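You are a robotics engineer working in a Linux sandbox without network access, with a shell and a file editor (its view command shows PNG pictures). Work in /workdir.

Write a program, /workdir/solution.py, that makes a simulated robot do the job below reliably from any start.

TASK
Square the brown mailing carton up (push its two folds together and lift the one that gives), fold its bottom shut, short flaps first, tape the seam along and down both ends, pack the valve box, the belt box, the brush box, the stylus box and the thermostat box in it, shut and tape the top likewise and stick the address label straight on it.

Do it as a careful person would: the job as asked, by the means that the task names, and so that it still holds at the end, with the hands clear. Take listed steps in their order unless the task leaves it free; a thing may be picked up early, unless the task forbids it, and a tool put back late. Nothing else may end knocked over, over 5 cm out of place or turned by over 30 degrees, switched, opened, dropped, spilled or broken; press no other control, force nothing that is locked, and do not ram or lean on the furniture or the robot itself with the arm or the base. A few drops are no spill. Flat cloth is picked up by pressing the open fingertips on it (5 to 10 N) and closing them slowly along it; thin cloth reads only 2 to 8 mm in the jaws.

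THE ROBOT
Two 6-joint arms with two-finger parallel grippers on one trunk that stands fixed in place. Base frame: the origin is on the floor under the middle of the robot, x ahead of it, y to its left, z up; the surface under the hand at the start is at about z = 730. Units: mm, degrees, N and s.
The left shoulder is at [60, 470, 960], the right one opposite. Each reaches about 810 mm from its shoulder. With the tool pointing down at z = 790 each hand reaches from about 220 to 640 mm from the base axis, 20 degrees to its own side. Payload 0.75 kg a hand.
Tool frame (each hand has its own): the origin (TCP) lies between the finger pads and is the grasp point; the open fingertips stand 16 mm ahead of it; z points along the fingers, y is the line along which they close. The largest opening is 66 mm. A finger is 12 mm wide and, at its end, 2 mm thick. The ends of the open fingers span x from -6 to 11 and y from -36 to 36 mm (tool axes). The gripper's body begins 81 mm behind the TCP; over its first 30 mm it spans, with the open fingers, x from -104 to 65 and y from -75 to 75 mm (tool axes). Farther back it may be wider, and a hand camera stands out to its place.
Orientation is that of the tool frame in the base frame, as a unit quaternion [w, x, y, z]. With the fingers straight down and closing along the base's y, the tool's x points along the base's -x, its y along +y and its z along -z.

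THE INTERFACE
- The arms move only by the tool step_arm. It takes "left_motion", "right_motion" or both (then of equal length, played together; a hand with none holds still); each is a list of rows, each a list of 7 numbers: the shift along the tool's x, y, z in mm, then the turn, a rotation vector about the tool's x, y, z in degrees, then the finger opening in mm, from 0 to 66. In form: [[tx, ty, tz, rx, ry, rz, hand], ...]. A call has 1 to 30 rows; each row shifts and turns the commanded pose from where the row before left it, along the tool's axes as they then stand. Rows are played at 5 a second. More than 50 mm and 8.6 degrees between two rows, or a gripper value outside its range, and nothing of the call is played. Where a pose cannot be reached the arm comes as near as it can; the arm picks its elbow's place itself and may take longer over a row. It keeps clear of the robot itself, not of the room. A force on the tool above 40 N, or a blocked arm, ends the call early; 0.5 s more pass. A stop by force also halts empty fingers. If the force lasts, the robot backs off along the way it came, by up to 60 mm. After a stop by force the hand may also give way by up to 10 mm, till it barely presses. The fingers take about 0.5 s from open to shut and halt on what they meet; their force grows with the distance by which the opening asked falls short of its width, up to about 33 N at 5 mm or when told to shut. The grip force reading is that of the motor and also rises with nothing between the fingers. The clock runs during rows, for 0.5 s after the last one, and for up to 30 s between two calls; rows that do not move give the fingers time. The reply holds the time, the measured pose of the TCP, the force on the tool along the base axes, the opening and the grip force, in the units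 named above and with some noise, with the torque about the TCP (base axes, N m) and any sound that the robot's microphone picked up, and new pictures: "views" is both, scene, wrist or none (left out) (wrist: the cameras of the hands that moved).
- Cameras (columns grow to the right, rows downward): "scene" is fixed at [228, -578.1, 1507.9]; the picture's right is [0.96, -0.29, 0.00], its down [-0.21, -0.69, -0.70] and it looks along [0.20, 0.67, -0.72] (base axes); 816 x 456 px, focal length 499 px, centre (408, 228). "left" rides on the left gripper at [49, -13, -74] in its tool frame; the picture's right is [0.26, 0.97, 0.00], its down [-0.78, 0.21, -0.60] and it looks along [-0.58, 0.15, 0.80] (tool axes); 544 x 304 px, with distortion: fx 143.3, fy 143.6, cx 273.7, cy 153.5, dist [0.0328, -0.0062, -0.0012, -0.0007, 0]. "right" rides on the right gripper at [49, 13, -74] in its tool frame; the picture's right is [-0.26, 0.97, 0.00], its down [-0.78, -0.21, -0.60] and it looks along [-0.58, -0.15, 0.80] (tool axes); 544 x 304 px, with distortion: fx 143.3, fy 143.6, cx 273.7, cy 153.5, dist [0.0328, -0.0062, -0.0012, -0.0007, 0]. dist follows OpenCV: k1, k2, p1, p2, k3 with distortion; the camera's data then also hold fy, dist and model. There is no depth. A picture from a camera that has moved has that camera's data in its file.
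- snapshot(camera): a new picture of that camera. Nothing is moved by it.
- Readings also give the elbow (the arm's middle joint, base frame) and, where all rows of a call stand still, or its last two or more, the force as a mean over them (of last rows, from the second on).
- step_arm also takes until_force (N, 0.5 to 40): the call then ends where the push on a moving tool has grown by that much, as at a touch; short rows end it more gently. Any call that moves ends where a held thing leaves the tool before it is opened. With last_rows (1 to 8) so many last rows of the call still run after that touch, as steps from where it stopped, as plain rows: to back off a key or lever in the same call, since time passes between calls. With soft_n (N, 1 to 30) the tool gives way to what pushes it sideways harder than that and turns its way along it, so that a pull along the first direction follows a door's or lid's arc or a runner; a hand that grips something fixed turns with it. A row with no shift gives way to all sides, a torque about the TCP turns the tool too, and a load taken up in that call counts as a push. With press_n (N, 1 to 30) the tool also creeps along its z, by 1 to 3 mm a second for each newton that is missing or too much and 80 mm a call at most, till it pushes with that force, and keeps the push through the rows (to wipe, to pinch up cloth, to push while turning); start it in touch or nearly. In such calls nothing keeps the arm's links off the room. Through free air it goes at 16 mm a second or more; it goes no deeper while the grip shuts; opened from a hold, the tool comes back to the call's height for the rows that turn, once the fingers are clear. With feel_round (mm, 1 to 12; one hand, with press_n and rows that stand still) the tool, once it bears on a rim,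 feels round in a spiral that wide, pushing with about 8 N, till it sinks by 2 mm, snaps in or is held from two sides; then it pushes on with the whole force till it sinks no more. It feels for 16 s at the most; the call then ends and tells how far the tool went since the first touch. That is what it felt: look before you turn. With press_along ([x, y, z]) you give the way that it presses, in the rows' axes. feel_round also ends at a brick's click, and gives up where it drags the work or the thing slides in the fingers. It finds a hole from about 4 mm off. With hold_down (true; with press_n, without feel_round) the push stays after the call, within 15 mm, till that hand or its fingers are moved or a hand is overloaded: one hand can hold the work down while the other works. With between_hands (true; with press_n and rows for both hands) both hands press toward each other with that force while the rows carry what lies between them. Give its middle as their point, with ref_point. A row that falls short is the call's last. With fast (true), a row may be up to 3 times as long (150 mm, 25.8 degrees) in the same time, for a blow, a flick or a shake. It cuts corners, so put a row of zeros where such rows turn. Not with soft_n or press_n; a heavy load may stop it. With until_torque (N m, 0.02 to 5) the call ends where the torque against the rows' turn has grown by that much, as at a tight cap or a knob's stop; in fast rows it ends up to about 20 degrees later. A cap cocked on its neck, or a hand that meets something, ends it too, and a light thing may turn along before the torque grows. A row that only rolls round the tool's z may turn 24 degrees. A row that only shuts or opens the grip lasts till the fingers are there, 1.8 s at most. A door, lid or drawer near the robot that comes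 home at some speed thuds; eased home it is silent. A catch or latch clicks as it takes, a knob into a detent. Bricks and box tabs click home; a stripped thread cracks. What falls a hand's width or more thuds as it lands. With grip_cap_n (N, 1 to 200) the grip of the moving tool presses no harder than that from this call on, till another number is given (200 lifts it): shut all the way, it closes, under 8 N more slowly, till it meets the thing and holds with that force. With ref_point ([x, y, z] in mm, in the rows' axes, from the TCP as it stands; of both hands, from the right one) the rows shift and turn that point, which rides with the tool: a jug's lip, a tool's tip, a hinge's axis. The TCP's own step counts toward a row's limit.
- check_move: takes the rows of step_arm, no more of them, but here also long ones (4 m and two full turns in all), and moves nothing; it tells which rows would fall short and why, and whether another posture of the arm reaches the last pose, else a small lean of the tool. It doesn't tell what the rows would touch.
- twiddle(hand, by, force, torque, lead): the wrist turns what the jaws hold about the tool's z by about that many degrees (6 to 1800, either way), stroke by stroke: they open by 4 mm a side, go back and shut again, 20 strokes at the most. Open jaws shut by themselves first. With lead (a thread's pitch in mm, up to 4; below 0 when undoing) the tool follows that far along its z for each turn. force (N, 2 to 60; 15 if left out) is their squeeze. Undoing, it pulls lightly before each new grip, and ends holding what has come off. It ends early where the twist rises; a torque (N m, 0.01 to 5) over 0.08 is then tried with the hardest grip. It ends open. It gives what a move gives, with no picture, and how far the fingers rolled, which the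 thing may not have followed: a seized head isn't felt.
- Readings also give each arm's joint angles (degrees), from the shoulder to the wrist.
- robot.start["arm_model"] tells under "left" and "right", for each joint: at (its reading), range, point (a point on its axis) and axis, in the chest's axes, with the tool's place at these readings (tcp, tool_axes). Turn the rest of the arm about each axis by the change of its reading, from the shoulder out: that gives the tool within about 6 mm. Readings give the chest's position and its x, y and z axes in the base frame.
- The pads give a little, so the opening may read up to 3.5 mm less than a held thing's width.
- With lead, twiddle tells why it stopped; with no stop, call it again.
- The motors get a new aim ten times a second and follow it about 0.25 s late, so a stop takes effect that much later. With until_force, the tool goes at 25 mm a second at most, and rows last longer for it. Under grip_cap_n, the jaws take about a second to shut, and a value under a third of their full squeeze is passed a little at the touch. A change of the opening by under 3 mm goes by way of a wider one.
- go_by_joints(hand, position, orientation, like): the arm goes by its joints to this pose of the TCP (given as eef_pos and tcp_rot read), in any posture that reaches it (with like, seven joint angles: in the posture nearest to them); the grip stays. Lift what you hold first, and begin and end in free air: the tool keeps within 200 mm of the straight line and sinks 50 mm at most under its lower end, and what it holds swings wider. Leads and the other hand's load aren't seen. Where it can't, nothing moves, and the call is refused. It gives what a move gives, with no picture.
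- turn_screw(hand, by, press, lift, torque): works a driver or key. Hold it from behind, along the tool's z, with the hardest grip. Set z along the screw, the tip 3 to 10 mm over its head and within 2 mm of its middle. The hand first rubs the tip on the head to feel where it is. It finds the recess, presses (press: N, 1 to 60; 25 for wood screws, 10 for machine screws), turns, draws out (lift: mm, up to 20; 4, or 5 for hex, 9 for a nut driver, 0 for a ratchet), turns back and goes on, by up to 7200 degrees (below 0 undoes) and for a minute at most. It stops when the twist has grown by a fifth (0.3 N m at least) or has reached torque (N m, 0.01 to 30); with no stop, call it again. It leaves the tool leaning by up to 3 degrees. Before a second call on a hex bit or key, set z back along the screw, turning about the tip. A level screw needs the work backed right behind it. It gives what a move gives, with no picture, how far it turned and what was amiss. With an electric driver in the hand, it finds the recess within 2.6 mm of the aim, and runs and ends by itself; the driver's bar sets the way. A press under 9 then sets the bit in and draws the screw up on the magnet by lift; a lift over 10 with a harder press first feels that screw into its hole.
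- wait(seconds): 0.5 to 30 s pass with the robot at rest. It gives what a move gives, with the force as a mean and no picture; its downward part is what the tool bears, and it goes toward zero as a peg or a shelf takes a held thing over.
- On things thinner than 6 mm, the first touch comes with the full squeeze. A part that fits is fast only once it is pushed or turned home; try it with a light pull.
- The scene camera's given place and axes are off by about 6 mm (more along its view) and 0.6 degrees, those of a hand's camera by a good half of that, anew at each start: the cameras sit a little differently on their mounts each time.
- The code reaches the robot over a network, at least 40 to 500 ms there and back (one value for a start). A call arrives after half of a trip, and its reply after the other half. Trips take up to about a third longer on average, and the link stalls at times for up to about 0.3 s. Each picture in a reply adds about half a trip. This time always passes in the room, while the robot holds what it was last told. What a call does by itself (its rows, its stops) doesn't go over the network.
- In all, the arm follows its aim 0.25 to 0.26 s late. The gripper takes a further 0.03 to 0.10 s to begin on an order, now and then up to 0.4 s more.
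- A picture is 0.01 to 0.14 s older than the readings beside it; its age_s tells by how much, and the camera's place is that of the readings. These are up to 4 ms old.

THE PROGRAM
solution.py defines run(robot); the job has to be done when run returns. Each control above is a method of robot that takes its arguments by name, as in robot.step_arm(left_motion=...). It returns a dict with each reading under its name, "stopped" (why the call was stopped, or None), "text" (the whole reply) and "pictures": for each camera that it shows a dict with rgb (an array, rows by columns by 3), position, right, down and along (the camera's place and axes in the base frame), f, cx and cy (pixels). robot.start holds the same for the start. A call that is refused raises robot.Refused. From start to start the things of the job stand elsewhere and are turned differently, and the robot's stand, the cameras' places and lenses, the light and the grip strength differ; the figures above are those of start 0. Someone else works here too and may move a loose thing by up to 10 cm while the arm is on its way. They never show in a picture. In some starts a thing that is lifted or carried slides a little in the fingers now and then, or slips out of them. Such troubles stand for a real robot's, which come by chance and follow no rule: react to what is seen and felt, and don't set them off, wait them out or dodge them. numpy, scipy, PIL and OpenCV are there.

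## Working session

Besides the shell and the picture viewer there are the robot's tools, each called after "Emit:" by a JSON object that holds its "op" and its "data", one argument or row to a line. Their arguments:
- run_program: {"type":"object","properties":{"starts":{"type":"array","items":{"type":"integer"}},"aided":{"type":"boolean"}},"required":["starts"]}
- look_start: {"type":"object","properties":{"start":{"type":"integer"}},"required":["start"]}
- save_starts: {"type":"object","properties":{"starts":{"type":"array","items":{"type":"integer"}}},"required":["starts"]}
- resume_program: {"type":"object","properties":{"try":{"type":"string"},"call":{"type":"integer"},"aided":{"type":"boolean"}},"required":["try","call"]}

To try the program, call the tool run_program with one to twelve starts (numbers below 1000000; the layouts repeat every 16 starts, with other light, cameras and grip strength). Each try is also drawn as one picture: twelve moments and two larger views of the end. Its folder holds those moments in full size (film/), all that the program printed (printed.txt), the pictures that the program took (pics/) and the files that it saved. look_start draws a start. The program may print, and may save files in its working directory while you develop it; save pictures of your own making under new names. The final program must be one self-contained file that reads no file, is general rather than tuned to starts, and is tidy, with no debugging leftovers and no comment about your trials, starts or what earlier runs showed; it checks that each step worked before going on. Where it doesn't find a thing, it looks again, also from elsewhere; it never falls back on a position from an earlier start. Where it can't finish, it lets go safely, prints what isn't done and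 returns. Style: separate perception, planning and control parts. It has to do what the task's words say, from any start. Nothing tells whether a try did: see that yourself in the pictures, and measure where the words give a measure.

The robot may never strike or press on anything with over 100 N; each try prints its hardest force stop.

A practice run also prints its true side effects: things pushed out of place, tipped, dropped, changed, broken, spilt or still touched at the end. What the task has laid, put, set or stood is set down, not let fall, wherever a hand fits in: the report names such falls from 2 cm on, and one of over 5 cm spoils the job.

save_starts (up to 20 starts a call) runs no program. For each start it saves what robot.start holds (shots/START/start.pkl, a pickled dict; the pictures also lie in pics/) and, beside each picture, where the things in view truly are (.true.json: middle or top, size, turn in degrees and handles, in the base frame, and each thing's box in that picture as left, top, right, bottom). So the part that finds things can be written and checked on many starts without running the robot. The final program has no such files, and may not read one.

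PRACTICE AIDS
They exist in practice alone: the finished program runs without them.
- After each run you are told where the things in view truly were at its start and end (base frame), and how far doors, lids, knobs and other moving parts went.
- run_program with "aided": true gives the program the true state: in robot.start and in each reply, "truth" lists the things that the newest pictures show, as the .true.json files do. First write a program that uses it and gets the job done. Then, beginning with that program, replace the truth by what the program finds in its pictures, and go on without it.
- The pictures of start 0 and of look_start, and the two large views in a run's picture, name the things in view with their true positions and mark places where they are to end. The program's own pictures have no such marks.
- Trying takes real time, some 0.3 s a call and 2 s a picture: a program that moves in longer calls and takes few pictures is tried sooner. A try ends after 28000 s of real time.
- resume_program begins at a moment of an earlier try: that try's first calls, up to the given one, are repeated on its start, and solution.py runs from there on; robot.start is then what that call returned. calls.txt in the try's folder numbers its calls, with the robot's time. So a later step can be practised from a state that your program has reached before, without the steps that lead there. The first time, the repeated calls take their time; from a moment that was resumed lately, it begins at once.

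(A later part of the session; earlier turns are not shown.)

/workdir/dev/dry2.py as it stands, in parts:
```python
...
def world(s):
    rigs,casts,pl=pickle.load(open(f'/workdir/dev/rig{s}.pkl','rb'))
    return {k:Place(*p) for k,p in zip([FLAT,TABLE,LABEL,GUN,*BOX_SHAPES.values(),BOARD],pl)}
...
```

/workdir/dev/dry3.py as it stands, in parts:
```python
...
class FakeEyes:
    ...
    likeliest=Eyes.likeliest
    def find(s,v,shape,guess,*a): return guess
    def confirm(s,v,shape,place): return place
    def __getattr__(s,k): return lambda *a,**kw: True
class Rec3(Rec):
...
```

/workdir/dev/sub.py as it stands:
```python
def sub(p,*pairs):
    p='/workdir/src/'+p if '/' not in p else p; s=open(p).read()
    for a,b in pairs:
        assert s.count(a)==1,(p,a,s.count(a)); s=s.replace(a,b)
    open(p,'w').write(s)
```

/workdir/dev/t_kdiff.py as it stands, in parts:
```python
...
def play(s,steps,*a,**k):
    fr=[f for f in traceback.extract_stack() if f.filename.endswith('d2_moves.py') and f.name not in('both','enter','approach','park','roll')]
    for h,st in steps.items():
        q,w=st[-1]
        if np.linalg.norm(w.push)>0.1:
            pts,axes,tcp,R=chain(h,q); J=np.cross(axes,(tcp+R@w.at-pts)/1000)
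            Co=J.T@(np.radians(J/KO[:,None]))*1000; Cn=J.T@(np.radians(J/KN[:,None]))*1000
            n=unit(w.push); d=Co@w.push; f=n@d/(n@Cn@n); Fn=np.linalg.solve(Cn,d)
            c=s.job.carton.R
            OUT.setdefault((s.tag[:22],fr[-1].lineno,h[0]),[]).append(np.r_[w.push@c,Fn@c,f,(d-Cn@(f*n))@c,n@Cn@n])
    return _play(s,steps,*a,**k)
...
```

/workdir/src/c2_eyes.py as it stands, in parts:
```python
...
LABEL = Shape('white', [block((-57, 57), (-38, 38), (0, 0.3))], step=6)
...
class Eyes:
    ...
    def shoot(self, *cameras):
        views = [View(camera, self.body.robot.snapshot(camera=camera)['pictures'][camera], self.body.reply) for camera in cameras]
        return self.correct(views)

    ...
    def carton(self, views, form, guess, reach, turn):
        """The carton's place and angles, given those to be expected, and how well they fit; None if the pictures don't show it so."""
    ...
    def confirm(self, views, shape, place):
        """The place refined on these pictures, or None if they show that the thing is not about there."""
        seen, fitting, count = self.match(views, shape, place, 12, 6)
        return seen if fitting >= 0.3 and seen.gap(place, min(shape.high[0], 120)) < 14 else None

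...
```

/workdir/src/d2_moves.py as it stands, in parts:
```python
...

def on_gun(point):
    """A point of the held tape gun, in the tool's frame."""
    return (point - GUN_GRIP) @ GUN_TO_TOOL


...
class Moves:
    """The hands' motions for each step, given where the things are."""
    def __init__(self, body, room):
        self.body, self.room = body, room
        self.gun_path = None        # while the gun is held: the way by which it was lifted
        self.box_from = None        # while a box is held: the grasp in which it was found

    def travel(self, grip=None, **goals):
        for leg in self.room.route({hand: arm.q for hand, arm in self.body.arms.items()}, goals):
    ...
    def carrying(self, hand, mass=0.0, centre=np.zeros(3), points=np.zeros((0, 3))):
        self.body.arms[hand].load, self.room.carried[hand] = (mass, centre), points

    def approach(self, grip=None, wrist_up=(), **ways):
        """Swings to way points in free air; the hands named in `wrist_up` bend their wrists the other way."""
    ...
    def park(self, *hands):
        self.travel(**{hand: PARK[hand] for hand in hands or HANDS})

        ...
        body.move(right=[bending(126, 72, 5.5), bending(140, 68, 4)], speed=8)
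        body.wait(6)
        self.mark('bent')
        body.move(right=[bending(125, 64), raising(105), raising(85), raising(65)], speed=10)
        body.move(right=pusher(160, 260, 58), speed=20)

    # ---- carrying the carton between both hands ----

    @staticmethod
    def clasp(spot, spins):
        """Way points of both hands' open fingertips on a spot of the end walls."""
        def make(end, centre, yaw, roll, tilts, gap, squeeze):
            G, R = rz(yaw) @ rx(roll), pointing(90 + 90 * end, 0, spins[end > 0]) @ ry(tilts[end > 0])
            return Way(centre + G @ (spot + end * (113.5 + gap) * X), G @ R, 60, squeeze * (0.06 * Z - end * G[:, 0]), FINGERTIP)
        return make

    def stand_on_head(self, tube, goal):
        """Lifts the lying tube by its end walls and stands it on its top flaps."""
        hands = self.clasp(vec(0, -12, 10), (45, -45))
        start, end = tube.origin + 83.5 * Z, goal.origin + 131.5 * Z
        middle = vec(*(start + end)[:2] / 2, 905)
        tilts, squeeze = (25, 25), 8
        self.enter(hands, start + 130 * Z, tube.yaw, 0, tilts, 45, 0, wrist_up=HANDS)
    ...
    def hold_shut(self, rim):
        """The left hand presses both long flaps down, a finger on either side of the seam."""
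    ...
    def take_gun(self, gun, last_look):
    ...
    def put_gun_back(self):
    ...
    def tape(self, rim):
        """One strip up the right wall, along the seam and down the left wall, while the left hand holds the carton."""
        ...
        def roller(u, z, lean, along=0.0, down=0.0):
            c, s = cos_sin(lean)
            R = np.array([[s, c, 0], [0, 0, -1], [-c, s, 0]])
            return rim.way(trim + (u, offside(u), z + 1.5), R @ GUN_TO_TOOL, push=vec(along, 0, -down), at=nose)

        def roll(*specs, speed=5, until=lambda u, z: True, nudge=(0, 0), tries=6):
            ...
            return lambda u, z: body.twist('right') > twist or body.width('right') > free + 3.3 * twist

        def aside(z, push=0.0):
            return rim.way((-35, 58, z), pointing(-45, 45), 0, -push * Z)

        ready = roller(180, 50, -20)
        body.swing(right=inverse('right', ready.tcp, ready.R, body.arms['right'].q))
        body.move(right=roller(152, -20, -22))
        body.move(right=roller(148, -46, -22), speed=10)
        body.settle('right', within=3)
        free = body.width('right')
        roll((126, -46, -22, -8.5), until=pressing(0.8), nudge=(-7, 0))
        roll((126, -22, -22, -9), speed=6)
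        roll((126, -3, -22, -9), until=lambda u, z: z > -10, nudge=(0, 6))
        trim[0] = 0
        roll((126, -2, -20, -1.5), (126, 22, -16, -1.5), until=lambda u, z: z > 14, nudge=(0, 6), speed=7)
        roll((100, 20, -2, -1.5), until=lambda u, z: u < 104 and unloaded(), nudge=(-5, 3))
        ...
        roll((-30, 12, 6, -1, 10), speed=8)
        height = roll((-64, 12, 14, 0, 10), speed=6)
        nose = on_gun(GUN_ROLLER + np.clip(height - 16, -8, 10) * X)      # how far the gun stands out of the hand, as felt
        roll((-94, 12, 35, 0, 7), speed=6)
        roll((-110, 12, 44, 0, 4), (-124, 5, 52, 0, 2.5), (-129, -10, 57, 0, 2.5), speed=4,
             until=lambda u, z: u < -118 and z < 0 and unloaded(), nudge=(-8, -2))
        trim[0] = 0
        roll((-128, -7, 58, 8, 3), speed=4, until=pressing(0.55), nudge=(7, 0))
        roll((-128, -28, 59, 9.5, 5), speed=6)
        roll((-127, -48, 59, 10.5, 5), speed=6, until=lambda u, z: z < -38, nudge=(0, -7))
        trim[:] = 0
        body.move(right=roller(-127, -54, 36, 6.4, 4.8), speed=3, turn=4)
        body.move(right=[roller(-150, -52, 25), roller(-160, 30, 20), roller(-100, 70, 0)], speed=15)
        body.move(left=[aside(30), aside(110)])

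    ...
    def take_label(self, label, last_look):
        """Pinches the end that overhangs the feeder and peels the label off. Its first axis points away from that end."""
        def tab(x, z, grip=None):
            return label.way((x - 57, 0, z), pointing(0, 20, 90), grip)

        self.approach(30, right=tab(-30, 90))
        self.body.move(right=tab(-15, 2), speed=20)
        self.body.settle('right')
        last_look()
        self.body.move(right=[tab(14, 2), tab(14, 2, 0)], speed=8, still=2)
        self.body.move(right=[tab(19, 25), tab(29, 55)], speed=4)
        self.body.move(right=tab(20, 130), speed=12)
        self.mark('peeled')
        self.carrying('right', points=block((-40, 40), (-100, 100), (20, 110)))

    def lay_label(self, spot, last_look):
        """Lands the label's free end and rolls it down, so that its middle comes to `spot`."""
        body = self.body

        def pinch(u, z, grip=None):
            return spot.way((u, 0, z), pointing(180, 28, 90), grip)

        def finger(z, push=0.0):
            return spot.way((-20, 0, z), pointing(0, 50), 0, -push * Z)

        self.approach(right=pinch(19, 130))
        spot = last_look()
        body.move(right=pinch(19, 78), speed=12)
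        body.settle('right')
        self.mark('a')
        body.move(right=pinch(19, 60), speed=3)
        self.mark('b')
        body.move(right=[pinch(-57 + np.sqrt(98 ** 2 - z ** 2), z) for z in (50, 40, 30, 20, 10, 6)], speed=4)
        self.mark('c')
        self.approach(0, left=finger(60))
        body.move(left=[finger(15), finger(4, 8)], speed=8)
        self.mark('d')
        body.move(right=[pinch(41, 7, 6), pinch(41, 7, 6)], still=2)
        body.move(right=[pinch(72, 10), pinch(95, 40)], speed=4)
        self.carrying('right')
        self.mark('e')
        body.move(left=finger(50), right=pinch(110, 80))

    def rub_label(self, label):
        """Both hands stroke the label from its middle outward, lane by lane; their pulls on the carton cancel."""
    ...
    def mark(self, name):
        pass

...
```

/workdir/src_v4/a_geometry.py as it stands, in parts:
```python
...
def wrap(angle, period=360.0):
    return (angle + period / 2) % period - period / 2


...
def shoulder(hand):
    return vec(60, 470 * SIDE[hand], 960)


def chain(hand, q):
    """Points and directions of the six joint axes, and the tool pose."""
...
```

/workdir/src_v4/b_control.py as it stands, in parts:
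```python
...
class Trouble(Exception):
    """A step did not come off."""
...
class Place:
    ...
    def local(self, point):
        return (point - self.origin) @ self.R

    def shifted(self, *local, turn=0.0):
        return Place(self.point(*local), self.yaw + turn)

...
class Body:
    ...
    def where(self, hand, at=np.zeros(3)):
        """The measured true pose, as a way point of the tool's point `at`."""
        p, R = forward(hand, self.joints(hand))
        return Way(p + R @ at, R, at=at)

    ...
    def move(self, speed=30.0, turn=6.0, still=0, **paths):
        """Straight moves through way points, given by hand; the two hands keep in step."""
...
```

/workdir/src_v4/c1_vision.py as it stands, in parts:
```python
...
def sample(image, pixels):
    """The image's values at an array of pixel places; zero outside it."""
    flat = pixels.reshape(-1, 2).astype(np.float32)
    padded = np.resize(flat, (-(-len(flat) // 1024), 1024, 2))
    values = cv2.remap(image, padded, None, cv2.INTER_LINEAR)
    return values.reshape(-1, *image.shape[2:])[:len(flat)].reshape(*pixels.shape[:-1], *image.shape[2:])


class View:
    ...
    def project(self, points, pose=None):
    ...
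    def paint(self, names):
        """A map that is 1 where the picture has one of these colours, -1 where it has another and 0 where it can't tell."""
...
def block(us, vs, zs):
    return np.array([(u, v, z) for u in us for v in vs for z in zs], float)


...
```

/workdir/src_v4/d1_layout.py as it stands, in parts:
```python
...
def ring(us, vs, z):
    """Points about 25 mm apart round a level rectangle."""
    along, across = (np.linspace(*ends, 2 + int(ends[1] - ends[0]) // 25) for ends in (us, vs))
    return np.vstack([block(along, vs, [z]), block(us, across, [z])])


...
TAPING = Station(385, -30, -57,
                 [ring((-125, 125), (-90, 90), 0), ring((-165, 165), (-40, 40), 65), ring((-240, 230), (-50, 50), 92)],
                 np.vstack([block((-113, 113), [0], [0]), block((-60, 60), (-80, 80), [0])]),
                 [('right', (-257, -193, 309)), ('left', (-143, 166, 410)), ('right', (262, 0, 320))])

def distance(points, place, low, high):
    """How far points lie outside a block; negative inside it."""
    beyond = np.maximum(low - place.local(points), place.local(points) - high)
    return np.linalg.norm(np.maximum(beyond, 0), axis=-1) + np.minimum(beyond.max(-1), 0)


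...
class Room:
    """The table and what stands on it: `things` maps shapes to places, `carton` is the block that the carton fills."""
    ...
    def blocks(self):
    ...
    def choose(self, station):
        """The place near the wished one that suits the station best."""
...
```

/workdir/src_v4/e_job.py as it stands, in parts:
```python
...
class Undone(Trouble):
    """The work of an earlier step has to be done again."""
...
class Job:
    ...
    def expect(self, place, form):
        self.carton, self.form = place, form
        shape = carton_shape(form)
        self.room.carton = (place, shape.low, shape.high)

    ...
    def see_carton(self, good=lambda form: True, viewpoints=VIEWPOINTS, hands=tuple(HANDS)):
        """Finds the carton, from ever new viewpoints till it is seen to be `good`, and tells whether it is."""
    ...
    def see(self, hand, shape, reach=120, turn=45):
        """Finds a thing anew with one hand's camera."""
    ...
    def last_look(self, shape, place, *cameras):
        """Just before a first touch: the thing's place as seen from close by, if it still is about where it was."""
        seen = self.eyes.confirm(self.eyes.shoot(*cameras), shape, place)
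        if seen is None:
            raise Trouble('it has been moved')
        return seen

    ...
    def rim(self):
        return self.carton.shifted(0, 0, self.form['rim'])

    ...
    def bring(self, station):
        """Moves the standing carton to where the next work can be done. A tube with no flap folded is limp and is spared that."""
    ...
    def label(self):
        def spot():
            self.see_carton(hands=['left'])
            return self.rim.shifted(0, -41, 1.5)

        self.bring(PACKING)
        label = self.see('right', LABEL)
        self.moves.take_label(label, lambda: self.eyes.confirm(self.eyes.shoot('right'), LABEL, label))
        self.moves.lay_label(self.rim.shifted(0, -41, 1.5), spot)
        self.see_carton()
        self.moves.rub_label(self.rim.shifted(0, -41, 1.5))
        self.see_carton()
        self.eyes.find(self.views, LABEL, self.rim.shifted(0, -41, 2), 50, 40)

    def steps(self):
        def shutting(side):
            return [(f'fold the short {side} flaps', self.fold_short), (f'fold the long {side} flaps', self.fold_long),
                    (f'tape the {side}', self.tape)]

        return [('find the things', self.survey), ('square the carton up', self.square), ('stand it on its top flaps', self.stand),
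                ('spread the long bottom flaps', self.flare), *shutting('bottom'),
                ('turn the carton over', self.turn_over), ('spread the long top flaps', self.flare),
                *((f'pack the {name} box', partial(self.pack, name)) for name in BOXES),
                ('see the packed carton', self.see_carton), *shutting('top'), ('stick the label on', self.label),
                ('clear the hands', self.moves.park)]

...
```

View /workdir/viz/m.png

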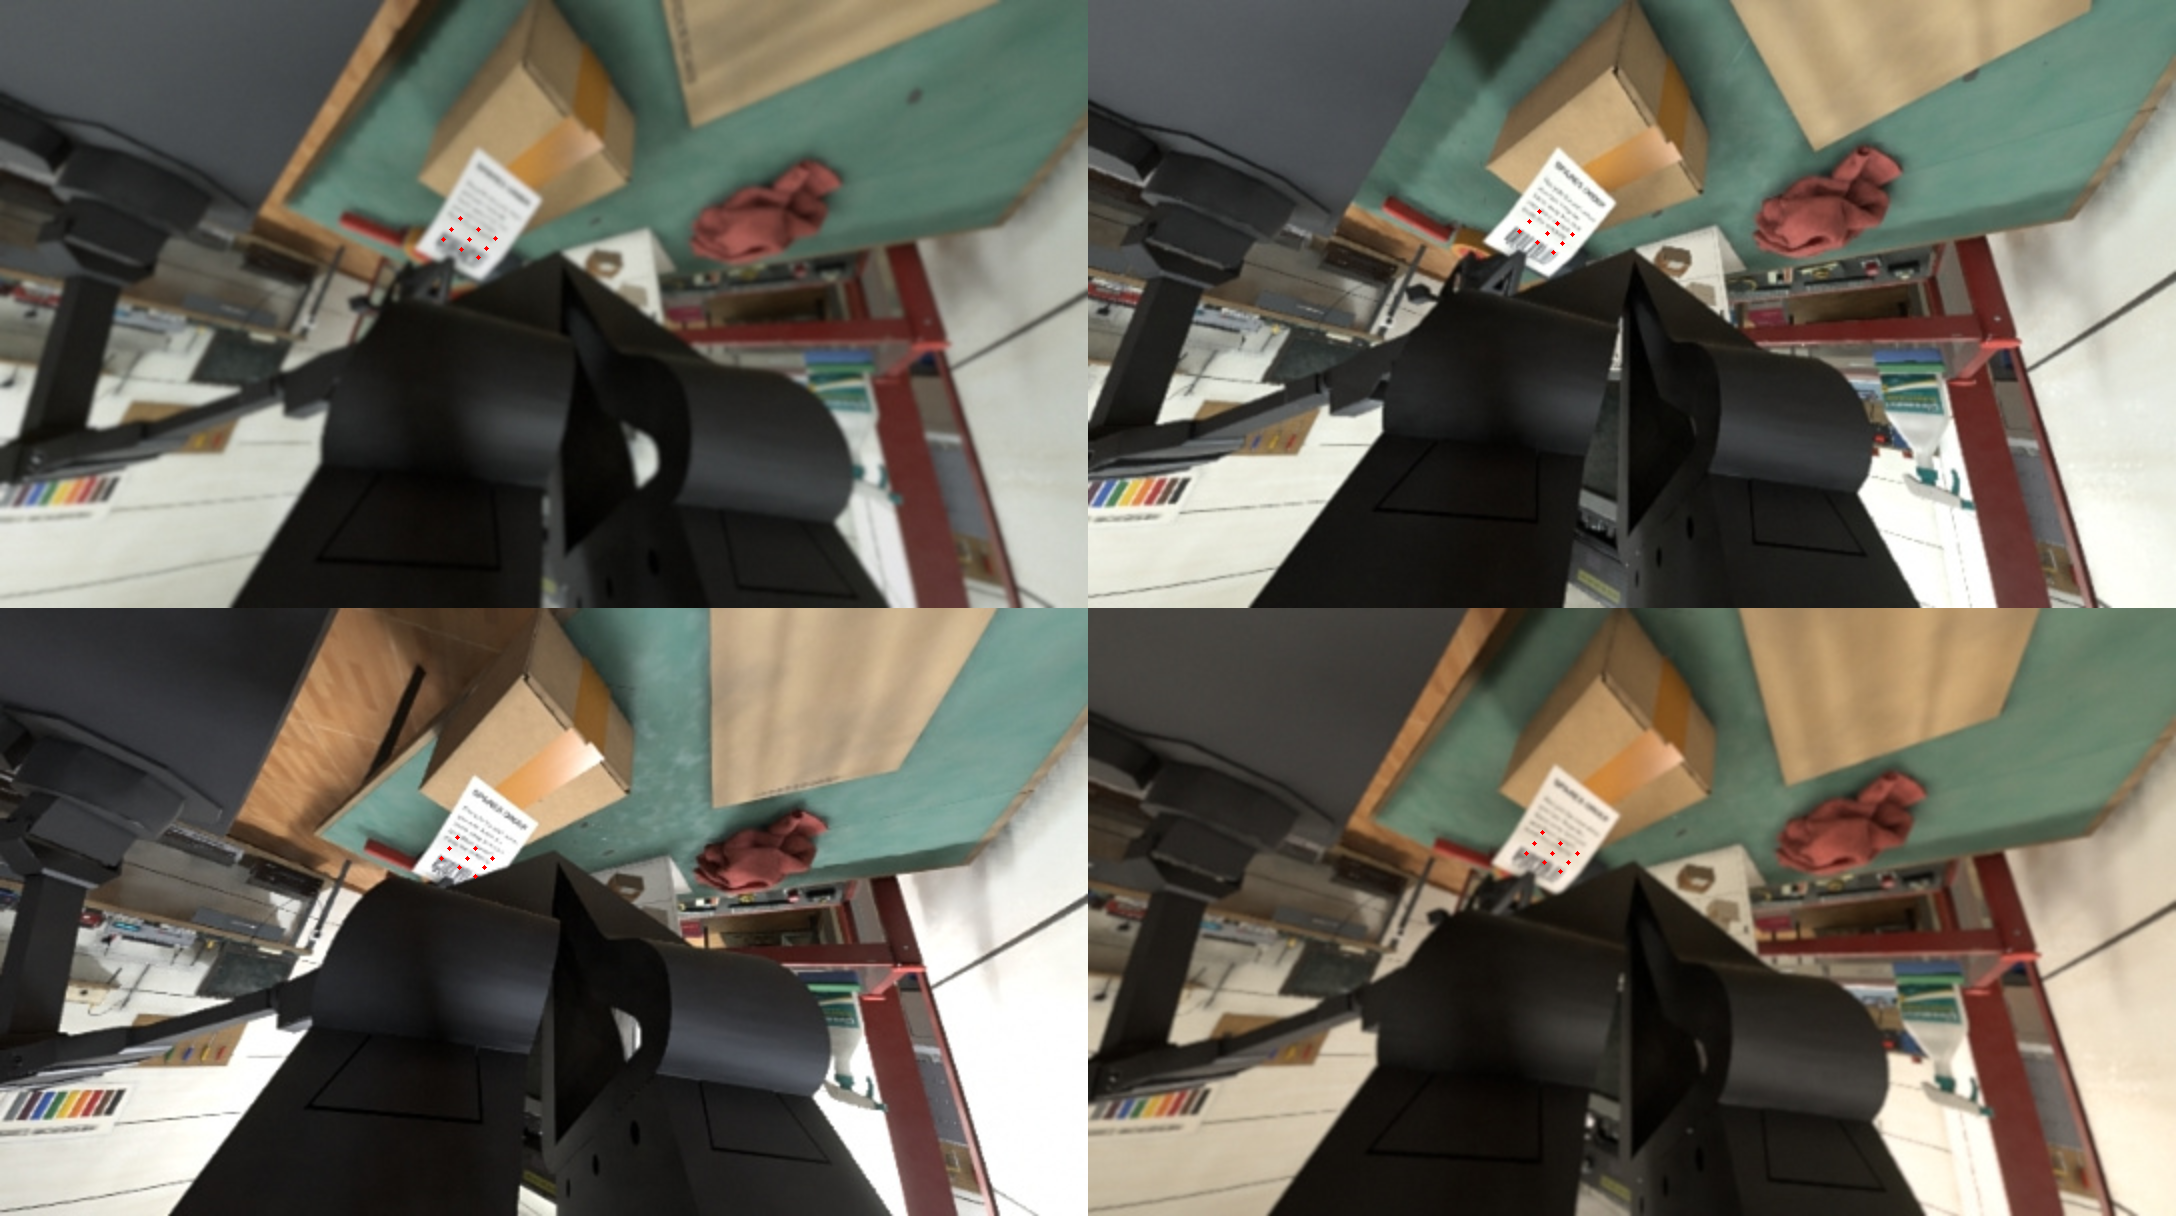

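```bash
cd /workdir/dev; cat > e1.py <<'E'
from sub import sub
sub('c2_eyes.py',('''    @staticmethod
    def taped(''','''    @staticmethod
    def shows(views, paint, points):
        """Whether these points, as far as they are in view, have this colour."""
        return sum(sample(view.paint(paint), view.project(points)).sum() for view in views) >= 0

    @staticmethod
    def taped('''))
sub('d2_moves.py',("""        self.box_from = None        # while a box is held: the grasp in which it was found
""","""        self.box_from = None        # while a box is held: the grasp in which it was found
        self.label_held = False
"""),
("""        self.mark('peeled')
        self.carrying('right', points=block((-40, 40), (-100, 100), (20, 110)))
""","""        self.mark('peeled')
        self.label_held = True
"""),
("""        self.approach(right=pinch(19, 130))
        spot = last_look()
""","""        self.carrying('right', points=block((-40, 40), (-100, 100), (20, 110)))
        self.approach(right=pinch(19, 130))
        spot = last_look(body.where('right').tcp + HANGING_LABEL @ body.where('right').R.T)
"""),
("""        self.mark('b')
""","""        self.label_held = False
        self.mark('b')
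"""),
("""

def on_gun(point):""","""LABEL_SPOT = (0, -41, 1.5)                              # on the near top flap, beside the seam
HANGING_LABEL = block((-20, 0, 20), [-20], (70, 85))    # points of the pinched label's lower half, in the tool's frame


def on_gun(point):"""))
sub('e_job.py',("""        def spot():
            self.see_carton(hands=['left'])
            return self.rim.shifted(0, -41, 1.5)

        self.bring(PACKING)
        label = self.see('right', LABEL)
        self.moves.take_label(label, lambda: self.eyes.confirm(self.eyes.shoot('right'), LABEL, label))
        self.moves.lay_label(self.rim.shifted(0, -41, 1.5), spot)
        self.see_carton()
        self.moves.rub_label(self.rim.shifted(0, -41, 1.5))
        self.see_carton()
        self.eyes.find(self.views, LABEL, self.rim.shifted(0, -41, 2), 50, 40)
""","""        def spot(hanging):
            self.see_carton(hands=['left'])
            self.moves.label_held = self.eyes.shows(self.views, LABEL.paint, hanging)
            if not self.moves.label_held:
                raise Trouble('the label is not in the fingers')
            return self.rim.shifted(*LABEL_SPOT)

        if not self.moves.label_held:
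            if self.failures and self.see_label():
                return
            self.bring(PACKING)
            label = self.see('right', LABEL)
            self.moves.take_label(label, lambda: self.last_look(LABEL, label, 'right'))
        self.moves.lay_label(self.rim.shifted(*LABEL_SPOT), spot)

    def see_label(self):
        \"\"\"The label's place on the carton, or None.\"\"\"
        def find():
            return self.eyes.find(self.views, LABEL, self.rim.shifted(*LABEL_SPOT), 60, 40)

        return find() if self.see_carton(lambda form: find()) else None

    def rub(self):
        label = self.see_label()
        if label is None:
            raise Undone('the label is not on the carton', self.label)
        self.moves.rub_label(label)
        label = self.see_label()
        if label is None or abs(wrap(label.yaw - self.carton.yaw, 180)) > 6:
            raise Trouble('the label does not lie straight')
"""),
("""('stick the label on', self.label),
""","""('stick the label on', self.label),
                ('rub the label down', self.rub), """),
("""('rub the label down', self.rub),                 ('clear""","""('rub the label down', self.rub), ('clear"""))
E
PYTHONPATH=/workdir/dev python3 e1.py; sleep 100; cat /tmp/d0.txt; cat dry2.py | head -40
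```

```text
time 868.9999999999993
spread_long_bo flare_long_flaps~ hands 0=24 1=24 2=24 3=24 4=24 5=24 6=24 7=24
tape_bottom tape hands 0=17 1=17 2=17 3=17 4=17 5=17 6=17 7=17
spread_long_to flare_long_flaps~ hands 0=24 1=24 2=24 3=24 4=24 5=24 6=24 7=24
tape_top tape r:feeder 0=6 2=2 3=7 4=6
tape_top tape r:label 0=6 2=2 4=9 6=8
tape_top tape hands 0=17 1=17 2=17 3=17 4=17 5=17 6=17 7=17
tape_top tape r:slab 0=-7 1=0 2=-14 3=-9 4=-14 5=-12 6=-14 7=0
square_carton_ square_up r:handle 1=7 4=7 7=7
square_carton_ square_up r:gun 2=4
fold_long_top_ fold r:slab 2=9 4=7
tape_top carry l:slab 4=12
stick_label_on carry l:slab 4=1
import sys
from exp import *
def capsule(a,b,r):
    d=unit(b-a); e=unit(cross(d,V(.1,.2,1))); f=cross(d,e)
    return [a+(b-a)*t+r*k for t in (.1,.4,.7,.95) for k in (e,-e,f,-f)]
TIP=lambda g:np.array([(x,s*(g/2+y),z) for s in(1,-1) for x,y,z in((-6,1,16),(11,1,16),(-10,20,-45),(24,20,-45))],float)
GUNP=on_gun(np.vstack([drum(38,11,52,(4,54))[::3],block((-157,-25),(-28,-6),(14,44)),drum(141,-48,12,(2,56))[::8]]))
class Rec(Body):
    def __init__(s):
        s.arms={h:Arm(h) for h in SIDE}; s.sounds=['rip']*9; s.log=[]; s.reply={"right_gripper_force":0}; s.t=0; s.tag=''
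        for h,a in s.arms.items(): a.q=PARK[h]; a.aim=Way(*forward(h,a.q))
    def play(s,steps,still=0,**o):
        n=max(map(len,steps.values())); s.t+=(n+still)/5+.7; st=traceback.extract_stack(); swing=st[-2].name=='swing'
        fr=[f for f in st if f.filename.endswith(('moves.py','job.py','dry2.py','dry3.py')) and f.name not in('both','enter','approach','park','roll','play','travel')][-1]
        rec={}
        for h,a in s.arms.items():
            S=steps.get(h,[(a.q,a.aim)]); S=S+S[-1:]*(n-len(S)); P=[]; q0=a.q
            for q,w in S:
                if h in steps and w.grip is not None: a.grip=w.grip
                po,ax,p,R=chain(h,q); loc=np.vstack([HAND,TIP(a.grip)]+([GUNP] if h=='right' and a.load[0]>.4 else []))
                P.append(np.vstack([p+loc@R.T,capsule(po[2],po[3],28)]))
            a.q,a.aim=S[-1]; rec[h]=(np.array(P),np.array([q0]+[q for q,_ in S]),h in steps)
        s.log.append((s.tag,f'{fr.name}:{fr.lineno}',swing,rec,s.carton))
    def joints(s,h): return s.arms[h].q
    def width(s,h): return 22
    def force(s,h): return NO_FORCE
    def wait(s,seconds): s.t+=seconds
def up(p,z): return p.shifted(0,0,z)
def sequence(b,W,flat,spot,pack,tape):
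    m=Moves(b)
    def look(p,half,z,shape): b.carton=(p,shape); m.gaze(left=p.point(-half,0,z),right=p.point(half,0,z))
    B=lambda u,v,z:(V(-u,-v,0),V(u,v,z))
    b.carton=None; b.tag='slide'; look(flat,100,0,B(190,131,12))
    if flat.gap(spot)>5: m.slide_flat(flat,spot); look(spot,100,0,B(190,131,12))
    b.tag='square'; m.square_up(spot); t=spot.shifted(-85,0,0); look(t,113,100,B(118,131,167))
    b.tag='stand'; m.stand_on_head(t,pack); look(pack,113,120,B(113,83,263))
    for rim,loaded in ((182,False),(103,True)):
        b.tag=f'flaps{rim}'; r=up(pack,rim); m.flare_long_flaps(r); look(pack,113,rim*.6,B(113,150,rim+81))
        if loaded:
            for n in BOXES: b.tag='pack'; m.pack(n,up(W[BOX_SHAPES[n]],BOXES[n][2]),r)
```

```bash
cd /workdir/dev; cat > e1.py <<'E'
from sub import sub
sub('d2_moves.py',("LABEL_SPOT = (0, -41, 1.5) ","LABEL_SPOT = (4, -41, 1.5) "))
sub('dev/../../dev/dry3.py'.replace('dev/../../','/workdir/'),("def find(s,v,shape,guess,*a): return guess","def find(s,v,shape,guess,*a): return guess\n    def shows(s,*a): return True"))
E
PYTHONPATH=/workdir/dev python3 e1.py; cat > tchk.py <<'E'
from dry3 import *
for s in map(int,sys.argv[1:]):
    W=world(s); j=Job.__new__(Job); b=Rec3(); b.job=j; b.tag='tape'
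    j.body,j.eyes,j.room=b,FakeEyes(),Room(dict(W)); j.moves=m=Moves(b,j.room)
    c=j.room.choose(TAPING)
    for rimz in 103,182:
        j.expect(c,dict(rim=rimz,skew=0,left=90,right=90,near=90,far=90)); m.hold_shut(j.rim); m.take_gun(W[GUN],lambda:W[GUN]); b.log=[]; m.tape(j.rim)
        print(s,rimz,c.origin[:2].round(),round(c.yaw))
        for tag,where,swing,rec,carton in b.log:
            P,Q,mv=rec['right']
            if not mv: continue
            B=j.room.blocks(); d=distance(P,*B[0]); k=np.unravel_index(d.argmin(),d.shape)
            f=min(distance(P,*B[i]).min() for i in (4,5))
            print('  ',where,'slab %.0f'%d.min(),k[1],P[k].round(),'feeder %.0f'%f,'table %.0f'%(P[...,2].min()-730),Q[-1].round(),'reach',np.linalg.norm(chain('right',Q[-1])[0][3]-shoulder('right')).round())
        m.park('left'); m.put_gun_back()
E
python3 tchk.py 2
```

```text
2 103 [385. -38.] -56
   tape:500 slab 202 26 [ 341. -351.  948.] feeder 77 table 143 [ 21.  17. 125.  -7. -69.  25.] reach 330.0
   tape:501 slab 157 26 [ 326. -330.  876.] feeder 28 table 73 [ 25.  29. 126.  -2. -82.  24.] reach 327.0
   tape:502 slab 143 32 [ 301. -314.  900.] feeder 2 table 47 [ 26.  34. 125.  -1. -86.  23.] reach 330.0
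   tape:505 slab 132 32 [ 289. -296.  900.] feeder 2 table 47 [ 30.  34. 126.   3. -86.  22.] reach 328.0
   tape:506 slab 135 32 [ 289. -296.  906.] feeder 8 table 53 [ 30.  29. 127.   3. -83.  22.] reach 324.0
   tape:507 slab 144 26 [ 312. -308.  878.] feeder 31 table 76 [ 30.  26. 127.   3. -79.  22.] reach 322.0
   tape:509 slab 149 26 [ 311. -307.  894.] feeder 47 table 91 [ 32.  20. 127.   3. -74.  15.] reach 321.0
   tape:510 slab 146 26 [ 282. -267.  932.] feeder 82 table 113 [ 42.  18. 127.   8. -73.  -3.] reach 322.0
   tape:512 slab 127 26 [ 261. -223.  927.] feeder 99 table 105 [ 50.  21. 123.  15. -73. -13.] reach 340.0
   tape:513 slab 116 26 [ 245. -197.  926.] feeder 121 table 105 [ 55.  22. 121.  20. -73. -15.] reach 351.0
   tape:516 slab 101 26 [ 212. -145.  928.] feeder 142 table 105 [ 64.  26. 114.  28. -72. -25.] reach 380.0
   tape:517 slab 98 26 [ 187. -107.  930.] feeder 188 table 105 [ 70.  29. 106.  33. -69. -38.] reach 409.0
   tape:519 slab 92 26 [155. -58. 925.] feeder 236 table 102 [ 78.  38.  93.  37. -64. -64.] reach 457.0
   tape:520 slab 28 11 [160. 133. 861.] feeder 288 table 80 [ 84.  52.  75.  42. -57. -91.] reach 515.0
   tape:523 slab 29 11 [160. 133. 862.] feeder 316 table 82 [ 84.  52.  75.  42. -56. -92.] reach 515.0
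   tape:524 slab 6 11 [159. 133. 839.] feeder 316 table 62 [ 84.  55.  74.  42. -58. -92.] reach 519.0
   tape:525 slab -14 11 [160. 132. 819.] feeder 315 table 42 [ 84.  58.  73.  41. -59. -91.] reach 521.0
   tape:527 slab -6 11 [161. 130. 827.] feeder 296 table 36 [ 81.  50.  85.  38. -67. -65.] reach 486.0
   tape:528 slab 28 26 [134. -26. 861.] feeder 256 table 38 [ 71.  23. 104.  39. -66. -31.] reach 417.0Traceback (most recent call last):
  File "/workdir/dev/tchk.py", line 15, in <module>
    m.park('left'); m.put_gun_back()
    ~~~~~~^^^^^^^^
  File "/workdir/src/d2_moves.py", line 63, in park
    self.travel(**{hand: PARK[hand] for hand in hands or HANDS})
    ~~~~~~~~~~~^^^^^^^^^^^^^^^^^^^^^^^^^^^^^^^^^^^^^^^^^^^^^^^^^
  File "/workdir/src/d2_moves.py", line 47, in travel
    self.body.swing(grip, **leg)
    ~~~~~~~~~~~~~~~^^^^^^^^^^^^^
  File "/workdir/src/b_control.py", line 219, in swing
    self.play({hand: s[1:] for hand, s in steps.items()})
    ~~~~~~~~~^^^^^^^^^^^^^^^^^^^^^^^^^^^^^^^^^^^^^^^^^^^^
  File "/workdir/dev/dry2.py", line 14, in play
    fr=[f for f in st if f.filename.endswith(('moves.py','job.py','dry2.py','dry3.py')) and f.name not in('both','enter','approach','park','roll','play','travel')][-1]
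       ~~~~~~~~~~~~~~~~~~~~~~~~~~~~~~~~~~~~~~~~~~~~~~~~~~~~~~~~~~~~~~~~~~~~~~~~~~~~~~~~~~~~~~~~~~~~~~~~~~~~~~~~~~~~~~~~~~~~~~~~~~~~~~~~~~~~~~~~~~~~~~~~~~~~~~~~~~~~^^^^
IndexError: list index out of range
```

```bash
cd /workdir/dev; cat > tchk.py <<'E'
from dry3 import *
def run1(s,verbose):
    W=world(s); j=Job.__new__(Job); b=Rec3(); b.job=j; b.tag='tape'
    j.body,j.eyes,j.room=b,FakeEyes(),Room(dict(W)); j.moves=m=Moves(b,j.room)
    c=j.room.choose(TAPING); o=[]
    for rimz in 103,182:
        j.expect(c,dict(rim=rimz,skew=0,left=90,right=90,near=90,far=90)); m.hold_shut(j.rim); m.take_gun(W[GUN],lambda:W[GUN]); b.log=[]; m.tape(j.rim)
        B=j.room.blocks(); recs=[rec['right'] for tag,where,swing,rec,carton in b.log if rec['right'][2]]
        P=np.vstack([r[0].reshape(-1,3) for r in recs]); Wr=np.array([chain('right',q)[0][3] for r in recs for q in r[1]]); re=np.linalg.norm(Wr-shoulder('right'),axis=1)
        o+=[rimz,'slab %.0f'%distance(P,*B[0]).min(),'feeder %.0f'%min(distance(P,*B[i]).min() for i in (4,5)),'other %.0f'%min(distance(P,*B[i]).min() for i in (1,2,3,8)),'reach %.0f'%re.max(),c.local(Wr[re.argmax()]).round()]
        if verbose and rimz==103:
            L=c.local(P)
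            for z in 60,80,100,120:
                Q=L[(L[:,2]<z)&(L[:,2]>z-20)]; print(z,Q[ConvexHull(Q[:,:2]).vertices].round().tolist())
        m.put_gun_back()
    print(s,c.origin[:2].round(),round(c.yaw),*o)
for k,s in enumerate(map(int,sys.argv[1:])): run1(s,k==0)
E
python3 tchk.py 2 0 1 3 4
```

```text
60 [[-160.0, 31.0, 50.0], [114.0, 22.0, 57.0], [157.0, 22.0, 58.0], [-113.0, 31.0, 52.0]]
80 [[-164.0, 31.0, 78.0], [114.0, 22.0, 69.0], [163.0, 22.0, 78.0], [-113.0, 31.0, 60.0]]
100 [[275.0, -30.0, 100.0], [263.0, 20.0, 93.0], [-111.0, 31.0, 100.0], [-165.0, 31.0, 91.0], [-275.0, -63.0, 98.0], [-267.0, -92.0, 99.0], [-264.0, -92.0, 97.0]]
120 [[-209.0, 29.0, 118.0], [-300.0, -73.0, 118.0], [-292.0, -101.0, 118.0], [-229.0, -214.0, 116.0], [-221.0, -214.0, 117.0], [206.0, -211.0, 120.0], [277.0, -30.0, 117.0], [290.0, 20.0, 112.0], [37.0, 29.0, 111.0], [-80.0, 31.0, 114.0], [-169.0, 31.0, 119.0]]
2 [385. -38.] -56 103 slab -14 feeder 2 other 35 reach 521 [-217. -181.  146.] 182 slab 65 feeder 81 other 75 reach 515 [-218. -181.  245.]
0 [385. -38.] -56 103 slab -14 feeder 2 other 84 reach 521 [-217. -181.  146.] 182 slab 65 feeder 69 other 129 reach 515 [-218. -181.  245.]
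1 [414. -43.] -57 103 slab 0 feeder 35 other 141 reach 524 [-217. -181.  146.] 182 slab 67 feeder 92 other 176 reach 518 [-218. -181.  245.]
3 [385. -38.] -56 103 slab -14 feeder 7 other 82 reach 521 [-217. -181.  146.] 182 slab 65 feeder 83 other 118 reach 515 [-218. -181.  245.]
4 [377. -19.] -54 103 slab -14 feeder 6 other 81 reach 526 [-217. -181.  146.] 182 slab 65 feeder 82 other 120 reach 520 [-218. -181.  245.]
```

```bash
cd /workdir/dev; cat > e1.py <<'E'
from sub import sub
sub('d2_moves.py',("""            R = np.array([[s, c, 0], [0, 0, -1], [-c, s, 0]])
""","""            bank = np.interp(z, (-48, -10), (12, 0)) * (u < 0)      # keeps the hand off the robot's stand
            R = rx(-bank) @ np.array([[s, c, 0], [0, 0, -1], [-c, s, 0]])
"""),
("roll((-128, -28, 59, 9.5, 5), speed=6)","roll((-128, -28, 58, 9.5, 5), speed=6)"),
("roll((-127, -48, 59, 10.5, 5)","roll((-127, -48, 56, 10.5, 5)"),
("body.move(right=roller(148, -46, -22), speed=10)","body.move(right=roller(144, -46, -22), speed=10)"))
sub('d1_layout.py',("""[ring((-125, 125), (-90, 90), 0), ring((-165, 165), (-40, 40), 65), ring((-240, 230), (-50, 50), 92)],""",
"""[ring((-125, 125), (-90, 90), 0), ring((-165, 165), (-35, 35), 55), ring((165, 262), (-30, 30), 84),
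                  ring((262, 290), (-30, 30), 108), ring((-275, -165), (-92, 30), 115)],"""),
("('right', (-257, -193, 309))","('right', (-217, -181, 245))"))
E
PYTHONPATH=/workdir/dev python3 e1.py; (python3 tchk.py 8 9 10 11 12 13 14 15 > /tmp/t1.txt &); python3 tchk.py 0 1 2 3 4 5 6 7; sleep 5; tail -8 /tmp/t1.txt
```

```text
60 [[154.0, 22.0, 58.0], [-122.0, 32.0, 59.0], [-153.0, 32.0, 54.0], [-162.0, 30.0, 59.0], [-157.0, 28.0, 48.0], [114.0, 22.0, 57.0]]
80 [[161.0, 22.0, 78.0], [-123.0, 32.0, 60.0], [-155.0, 32.0, 69.0], [-164.0, 30.0, 74.0], [-161.0, 29.0, 78.0], [-159.0, 29.0, 63.0], [114.0, 22.0, 75.0]]
100 [[272.0, -30.0, 100.0], [260.0, 20.0, 93.0], [-124.0, 32.0, 84.0], [-157.0, 32.0, 83.0], [-158.0, 32.0, 98.0], [-165.0, 31.0, 89.0], [-163.0, 30.0, 92.0], [178.0, -30.0, 100.0]]
120 [[-274.0, -56.0, 118.0], [-267.0, -87.0, 119.0], [184.0, -211.0, 120.0], [202.0, -211.0, 120.0], [277.0, -30.0, 117.0], [286.0, 20.0, 112.0], [-107.0, 44.0, 116.0], [-111.0, 44.0, 118.0], [-198.0, 43.0, 118.0], [-201.0, 42.0, 114.0], [-205.0, 41.0, 111.0], [-273.0, -53.0, 114.0]]
0 [329. -73.] -63 103 slab 11 feeder 24 other 171 reach 518 [-212. -158.  187.] 182 slab 90 feeder 88 other 198 reach 517 [-212. -158.  266.]
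1 [414. -30.] -58 103 slab 29 feeder 41 other 126 reach 550 [-212. -158.  187.] 182 slab 96 feeder 94 other 163 reach 550 [-212. -158.  266.]
2 [351.  21.] -51 103 slab 11 feeder 18 other 51 reach 559 [-212. -158.  187.] 182 slab 90 feeder 91 other 71 reach 558 [-212. -158.  266.]
3 [367. -11.] -57 103 slab 11 feeder 18 other 100 reach 554 [-212. -158.  187.] 182 slab 90 feeder 90 other 131 reach 554 [-212. -158.  266.]
4 [344.   4.] -54 103 slab 11 feeder 22 other 106 reach 558 [-212. -158.  187.] 182 slab 90 feeder 88 other 144 reach 557 [-212. -158.  266.]
5 [412. -22.] -58 103 slab 28 feeder 17 other 66 reach 558 [-212. -158.  187.] 182 slab 95 feeder 93 other 100 reach 557 [-212. -158.  266.]
6 [382. -25.] -57 103 slab 12 feeder 23 other 132 reach 544 [-212. -158.  187.] 182 slab 91 feeder 88 other 171 reach 543 [-212. -158.  266.]
7 [414. -30.] -58 103 slab 29 feeder 33 other 135 reach 550 [-212. -158.  187.] 182 slab 96 feeder 91 other 169 reach 550 [-212. -158.  266.]
8 [369. -17.] -57 103 slab 11 feeder 24 other 116 reach 550 [-212. -158.  187.] 182 slab 90 feeder 88 other 156 reach 550 [-212. -158.  266.]
9 [348.  -6.] -56 103 slab 11 feeder 22 other 103 reach 555 [-212. -158.  187.] 182 slab 90 feeder 88 other 145 reach 555 [-212. -158.  266.]
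10 [414. -30.] -58 103 slab 29 feeder 37 other 162 reach 550 [-212. -158.  187.] 182 slab 96 feeder 92 other 192 reach 550 [-212. -158.  266.]
11 [383. -22.] -58 103 slab 12 feeder 18 other 91 reach 549 [-212. -158.  187.] 182 slab 91 feeder 93 other 125 reach 549 [-212. -158.  266.]
12 [337.  34.] -49 103 slab 11 feeder 18 other 58 reach 563 [-212. -158.  187.] 182 slab 82 feeder 90 other 77 reach 562 [-212. -158.  266.]
13 [404. -32.] -61 103 slab 28 feeder 30 other 155 reach 558 [-212. -158.  187.] 182 slab 96 feeder 90 other 195 reach 558 [-212. -158.  266.]
14 [339.   4.] -54 103 slab 11 feeder 20 other 96 reach 555 [-212. -158.  187.] 182 slab 90 feeder 89 other 141 reach 555 [-212. -158.  266.]
15 [351.  21.] -51 103 slab 11 feeder 18 other 55 reach 559 [-212. -158.  187.] 182 slab 90 feeder 92 other 76 reach 558 [-212. -158.  266.]
```

```bash
cd /workdir/dev; cat > e1.py <<'E'
from sub import sub
sub('d1_layout.py',("('right', (-217, -181, 245))","('right', (-212, -158, 266))"))
E
PYTHONPATH=/workdir/dev python3 e1.py; (NOISE=1 python3 dry3.py 8 9 10 11 12 13 14 15 > /tmp/d1.txt 2>&1 &); NOISE=1 python3 dry3.py 0 1 2 3 4 5 6 7; sleep 15; cat /tmp/d1.txt; python3 tchk.py 0 2 4 12 14| tail -5
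```

```text
time 866.5999999999992
spread_long_bo flare_long_flaps~ hands 0=24 1=24 2=24 3=24 4=24 5=24 6=24 7=24
tape_bottom tape hands 0=4 1=4 2=4 3=4 4=4 5=4 6=4 7=4
turn_carton_ov turn_over l:slab 0=4 2=-11 4=-3
spread_long_to flare_long_flaps~ hands 0=24 1=24 2=24 3=24 4=24 5=24 6=24 7=24
tape_top carry l:slab 0=-0 2=-25 3=2 4=-16
tape_top gaze~ l:carton 0=16 2=11
tape_top tape hands 0=4 1=4 2=4 3=4 4=4 5=4 6=4 7=4
tape_top tape r:slab 0=11 2=11 3=11 4=11 6=12
stick_label_on carry l:slab 0=2 2=-25 3=2 4=-25
square_carton_ square_up r:handle 1=7 4=7 7=7
square_carton_ square_up r:gun 2=4
tape_bottom carry l:slab 2=8 4=12
fold_long_top_ fold r:slab 2=9 4=7
tape_top gaze~ l:slab 2=15
tape_top tape l:step 2=-22 4=-19
time 917.399999999999
spread_long_bo flare_long_flaps~ hands 8=24 9=24 10=24 11=24 12=24 13=24 14=24 15=24
tape_bottom tape hands 8=4 9=4 10=4 11=4 12=4 13=4 14=4 15=4
spread_long_to flare_long_flaps~ hands 8=24 9=24 10=24 11=24 12=24 13=24 14=24 15=24
tape_top carry l:slab 8=9 9=-5 14=-24 15=-25
tape_top tape hands 8=4 9=4 10=4 11=4 12=4 13=4 14=4 15=4
tape_top tape r:slab 8=12 9=11 12=12 14=11 15=11
square_carton_ square_up r:gun 9=11
turn_carton_ov turn_over l:slab 9=-1 14=-11 15=-11
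tape_top tape l:step 9=-19 14=-22 15=-21
stick_label_on carry l:slab 9=-7 14=-21 15=-20
square_carton_ square_up r:handle 10=7
square_carton_ slide_flat~ l:q3 11=26
square_carton_ slide_flat l:q3 11=26
pack_valve_box pick~ l:wall 11=13
square_carton_ square_up l:board 12=11 15=7
fold_long_top_ fold r:slab 12=8 15=9
tape_top tape r:feeder 12=2
tape_bottom carry l:slab 14=8 15=8
tape_top gaze~ l:slab 14=15 15=15
tape_top gaze~ l:carton 14=11 15=11
square_carton_ square_up l:box 15=6
0 [329. -73.] -63 103 slab 11 feeder 24 other 171 reach 518 [-212. -158.  187.] 182 slab 90 feeder 88 other 198 reach 517 [-212. -158.  266.]
2 [345.  18.] -50 103 slab 11 feeder 18 other 53 reach 549 [-212. -158.  187.] 182 slab 90 feeder 91 other 71 reach 549 [-212. -158.  266.]
4 [340.  -1.] -54 103 slab 11 feeder 20 other 114 reach 548 [-212. -158.  187.] 182 slab 90 feeder 87 other 147 reach 548 [-212. -158.  266.]
12 [396. -14.] -55 103 slab 12 feeder 2 other 28 reach 547 [-212. -158.  187.] 182 slab 91 feeder 81 other 54 reach 546 [-212. -158.  266.]
14 [334.   2.] -53 103 slab 11 feeder 21 other 100 reach 549 [-212. -158.  187.] 182 slab 88 feeder 90 other 143 reach 548 [-212. -158.  266.]
```

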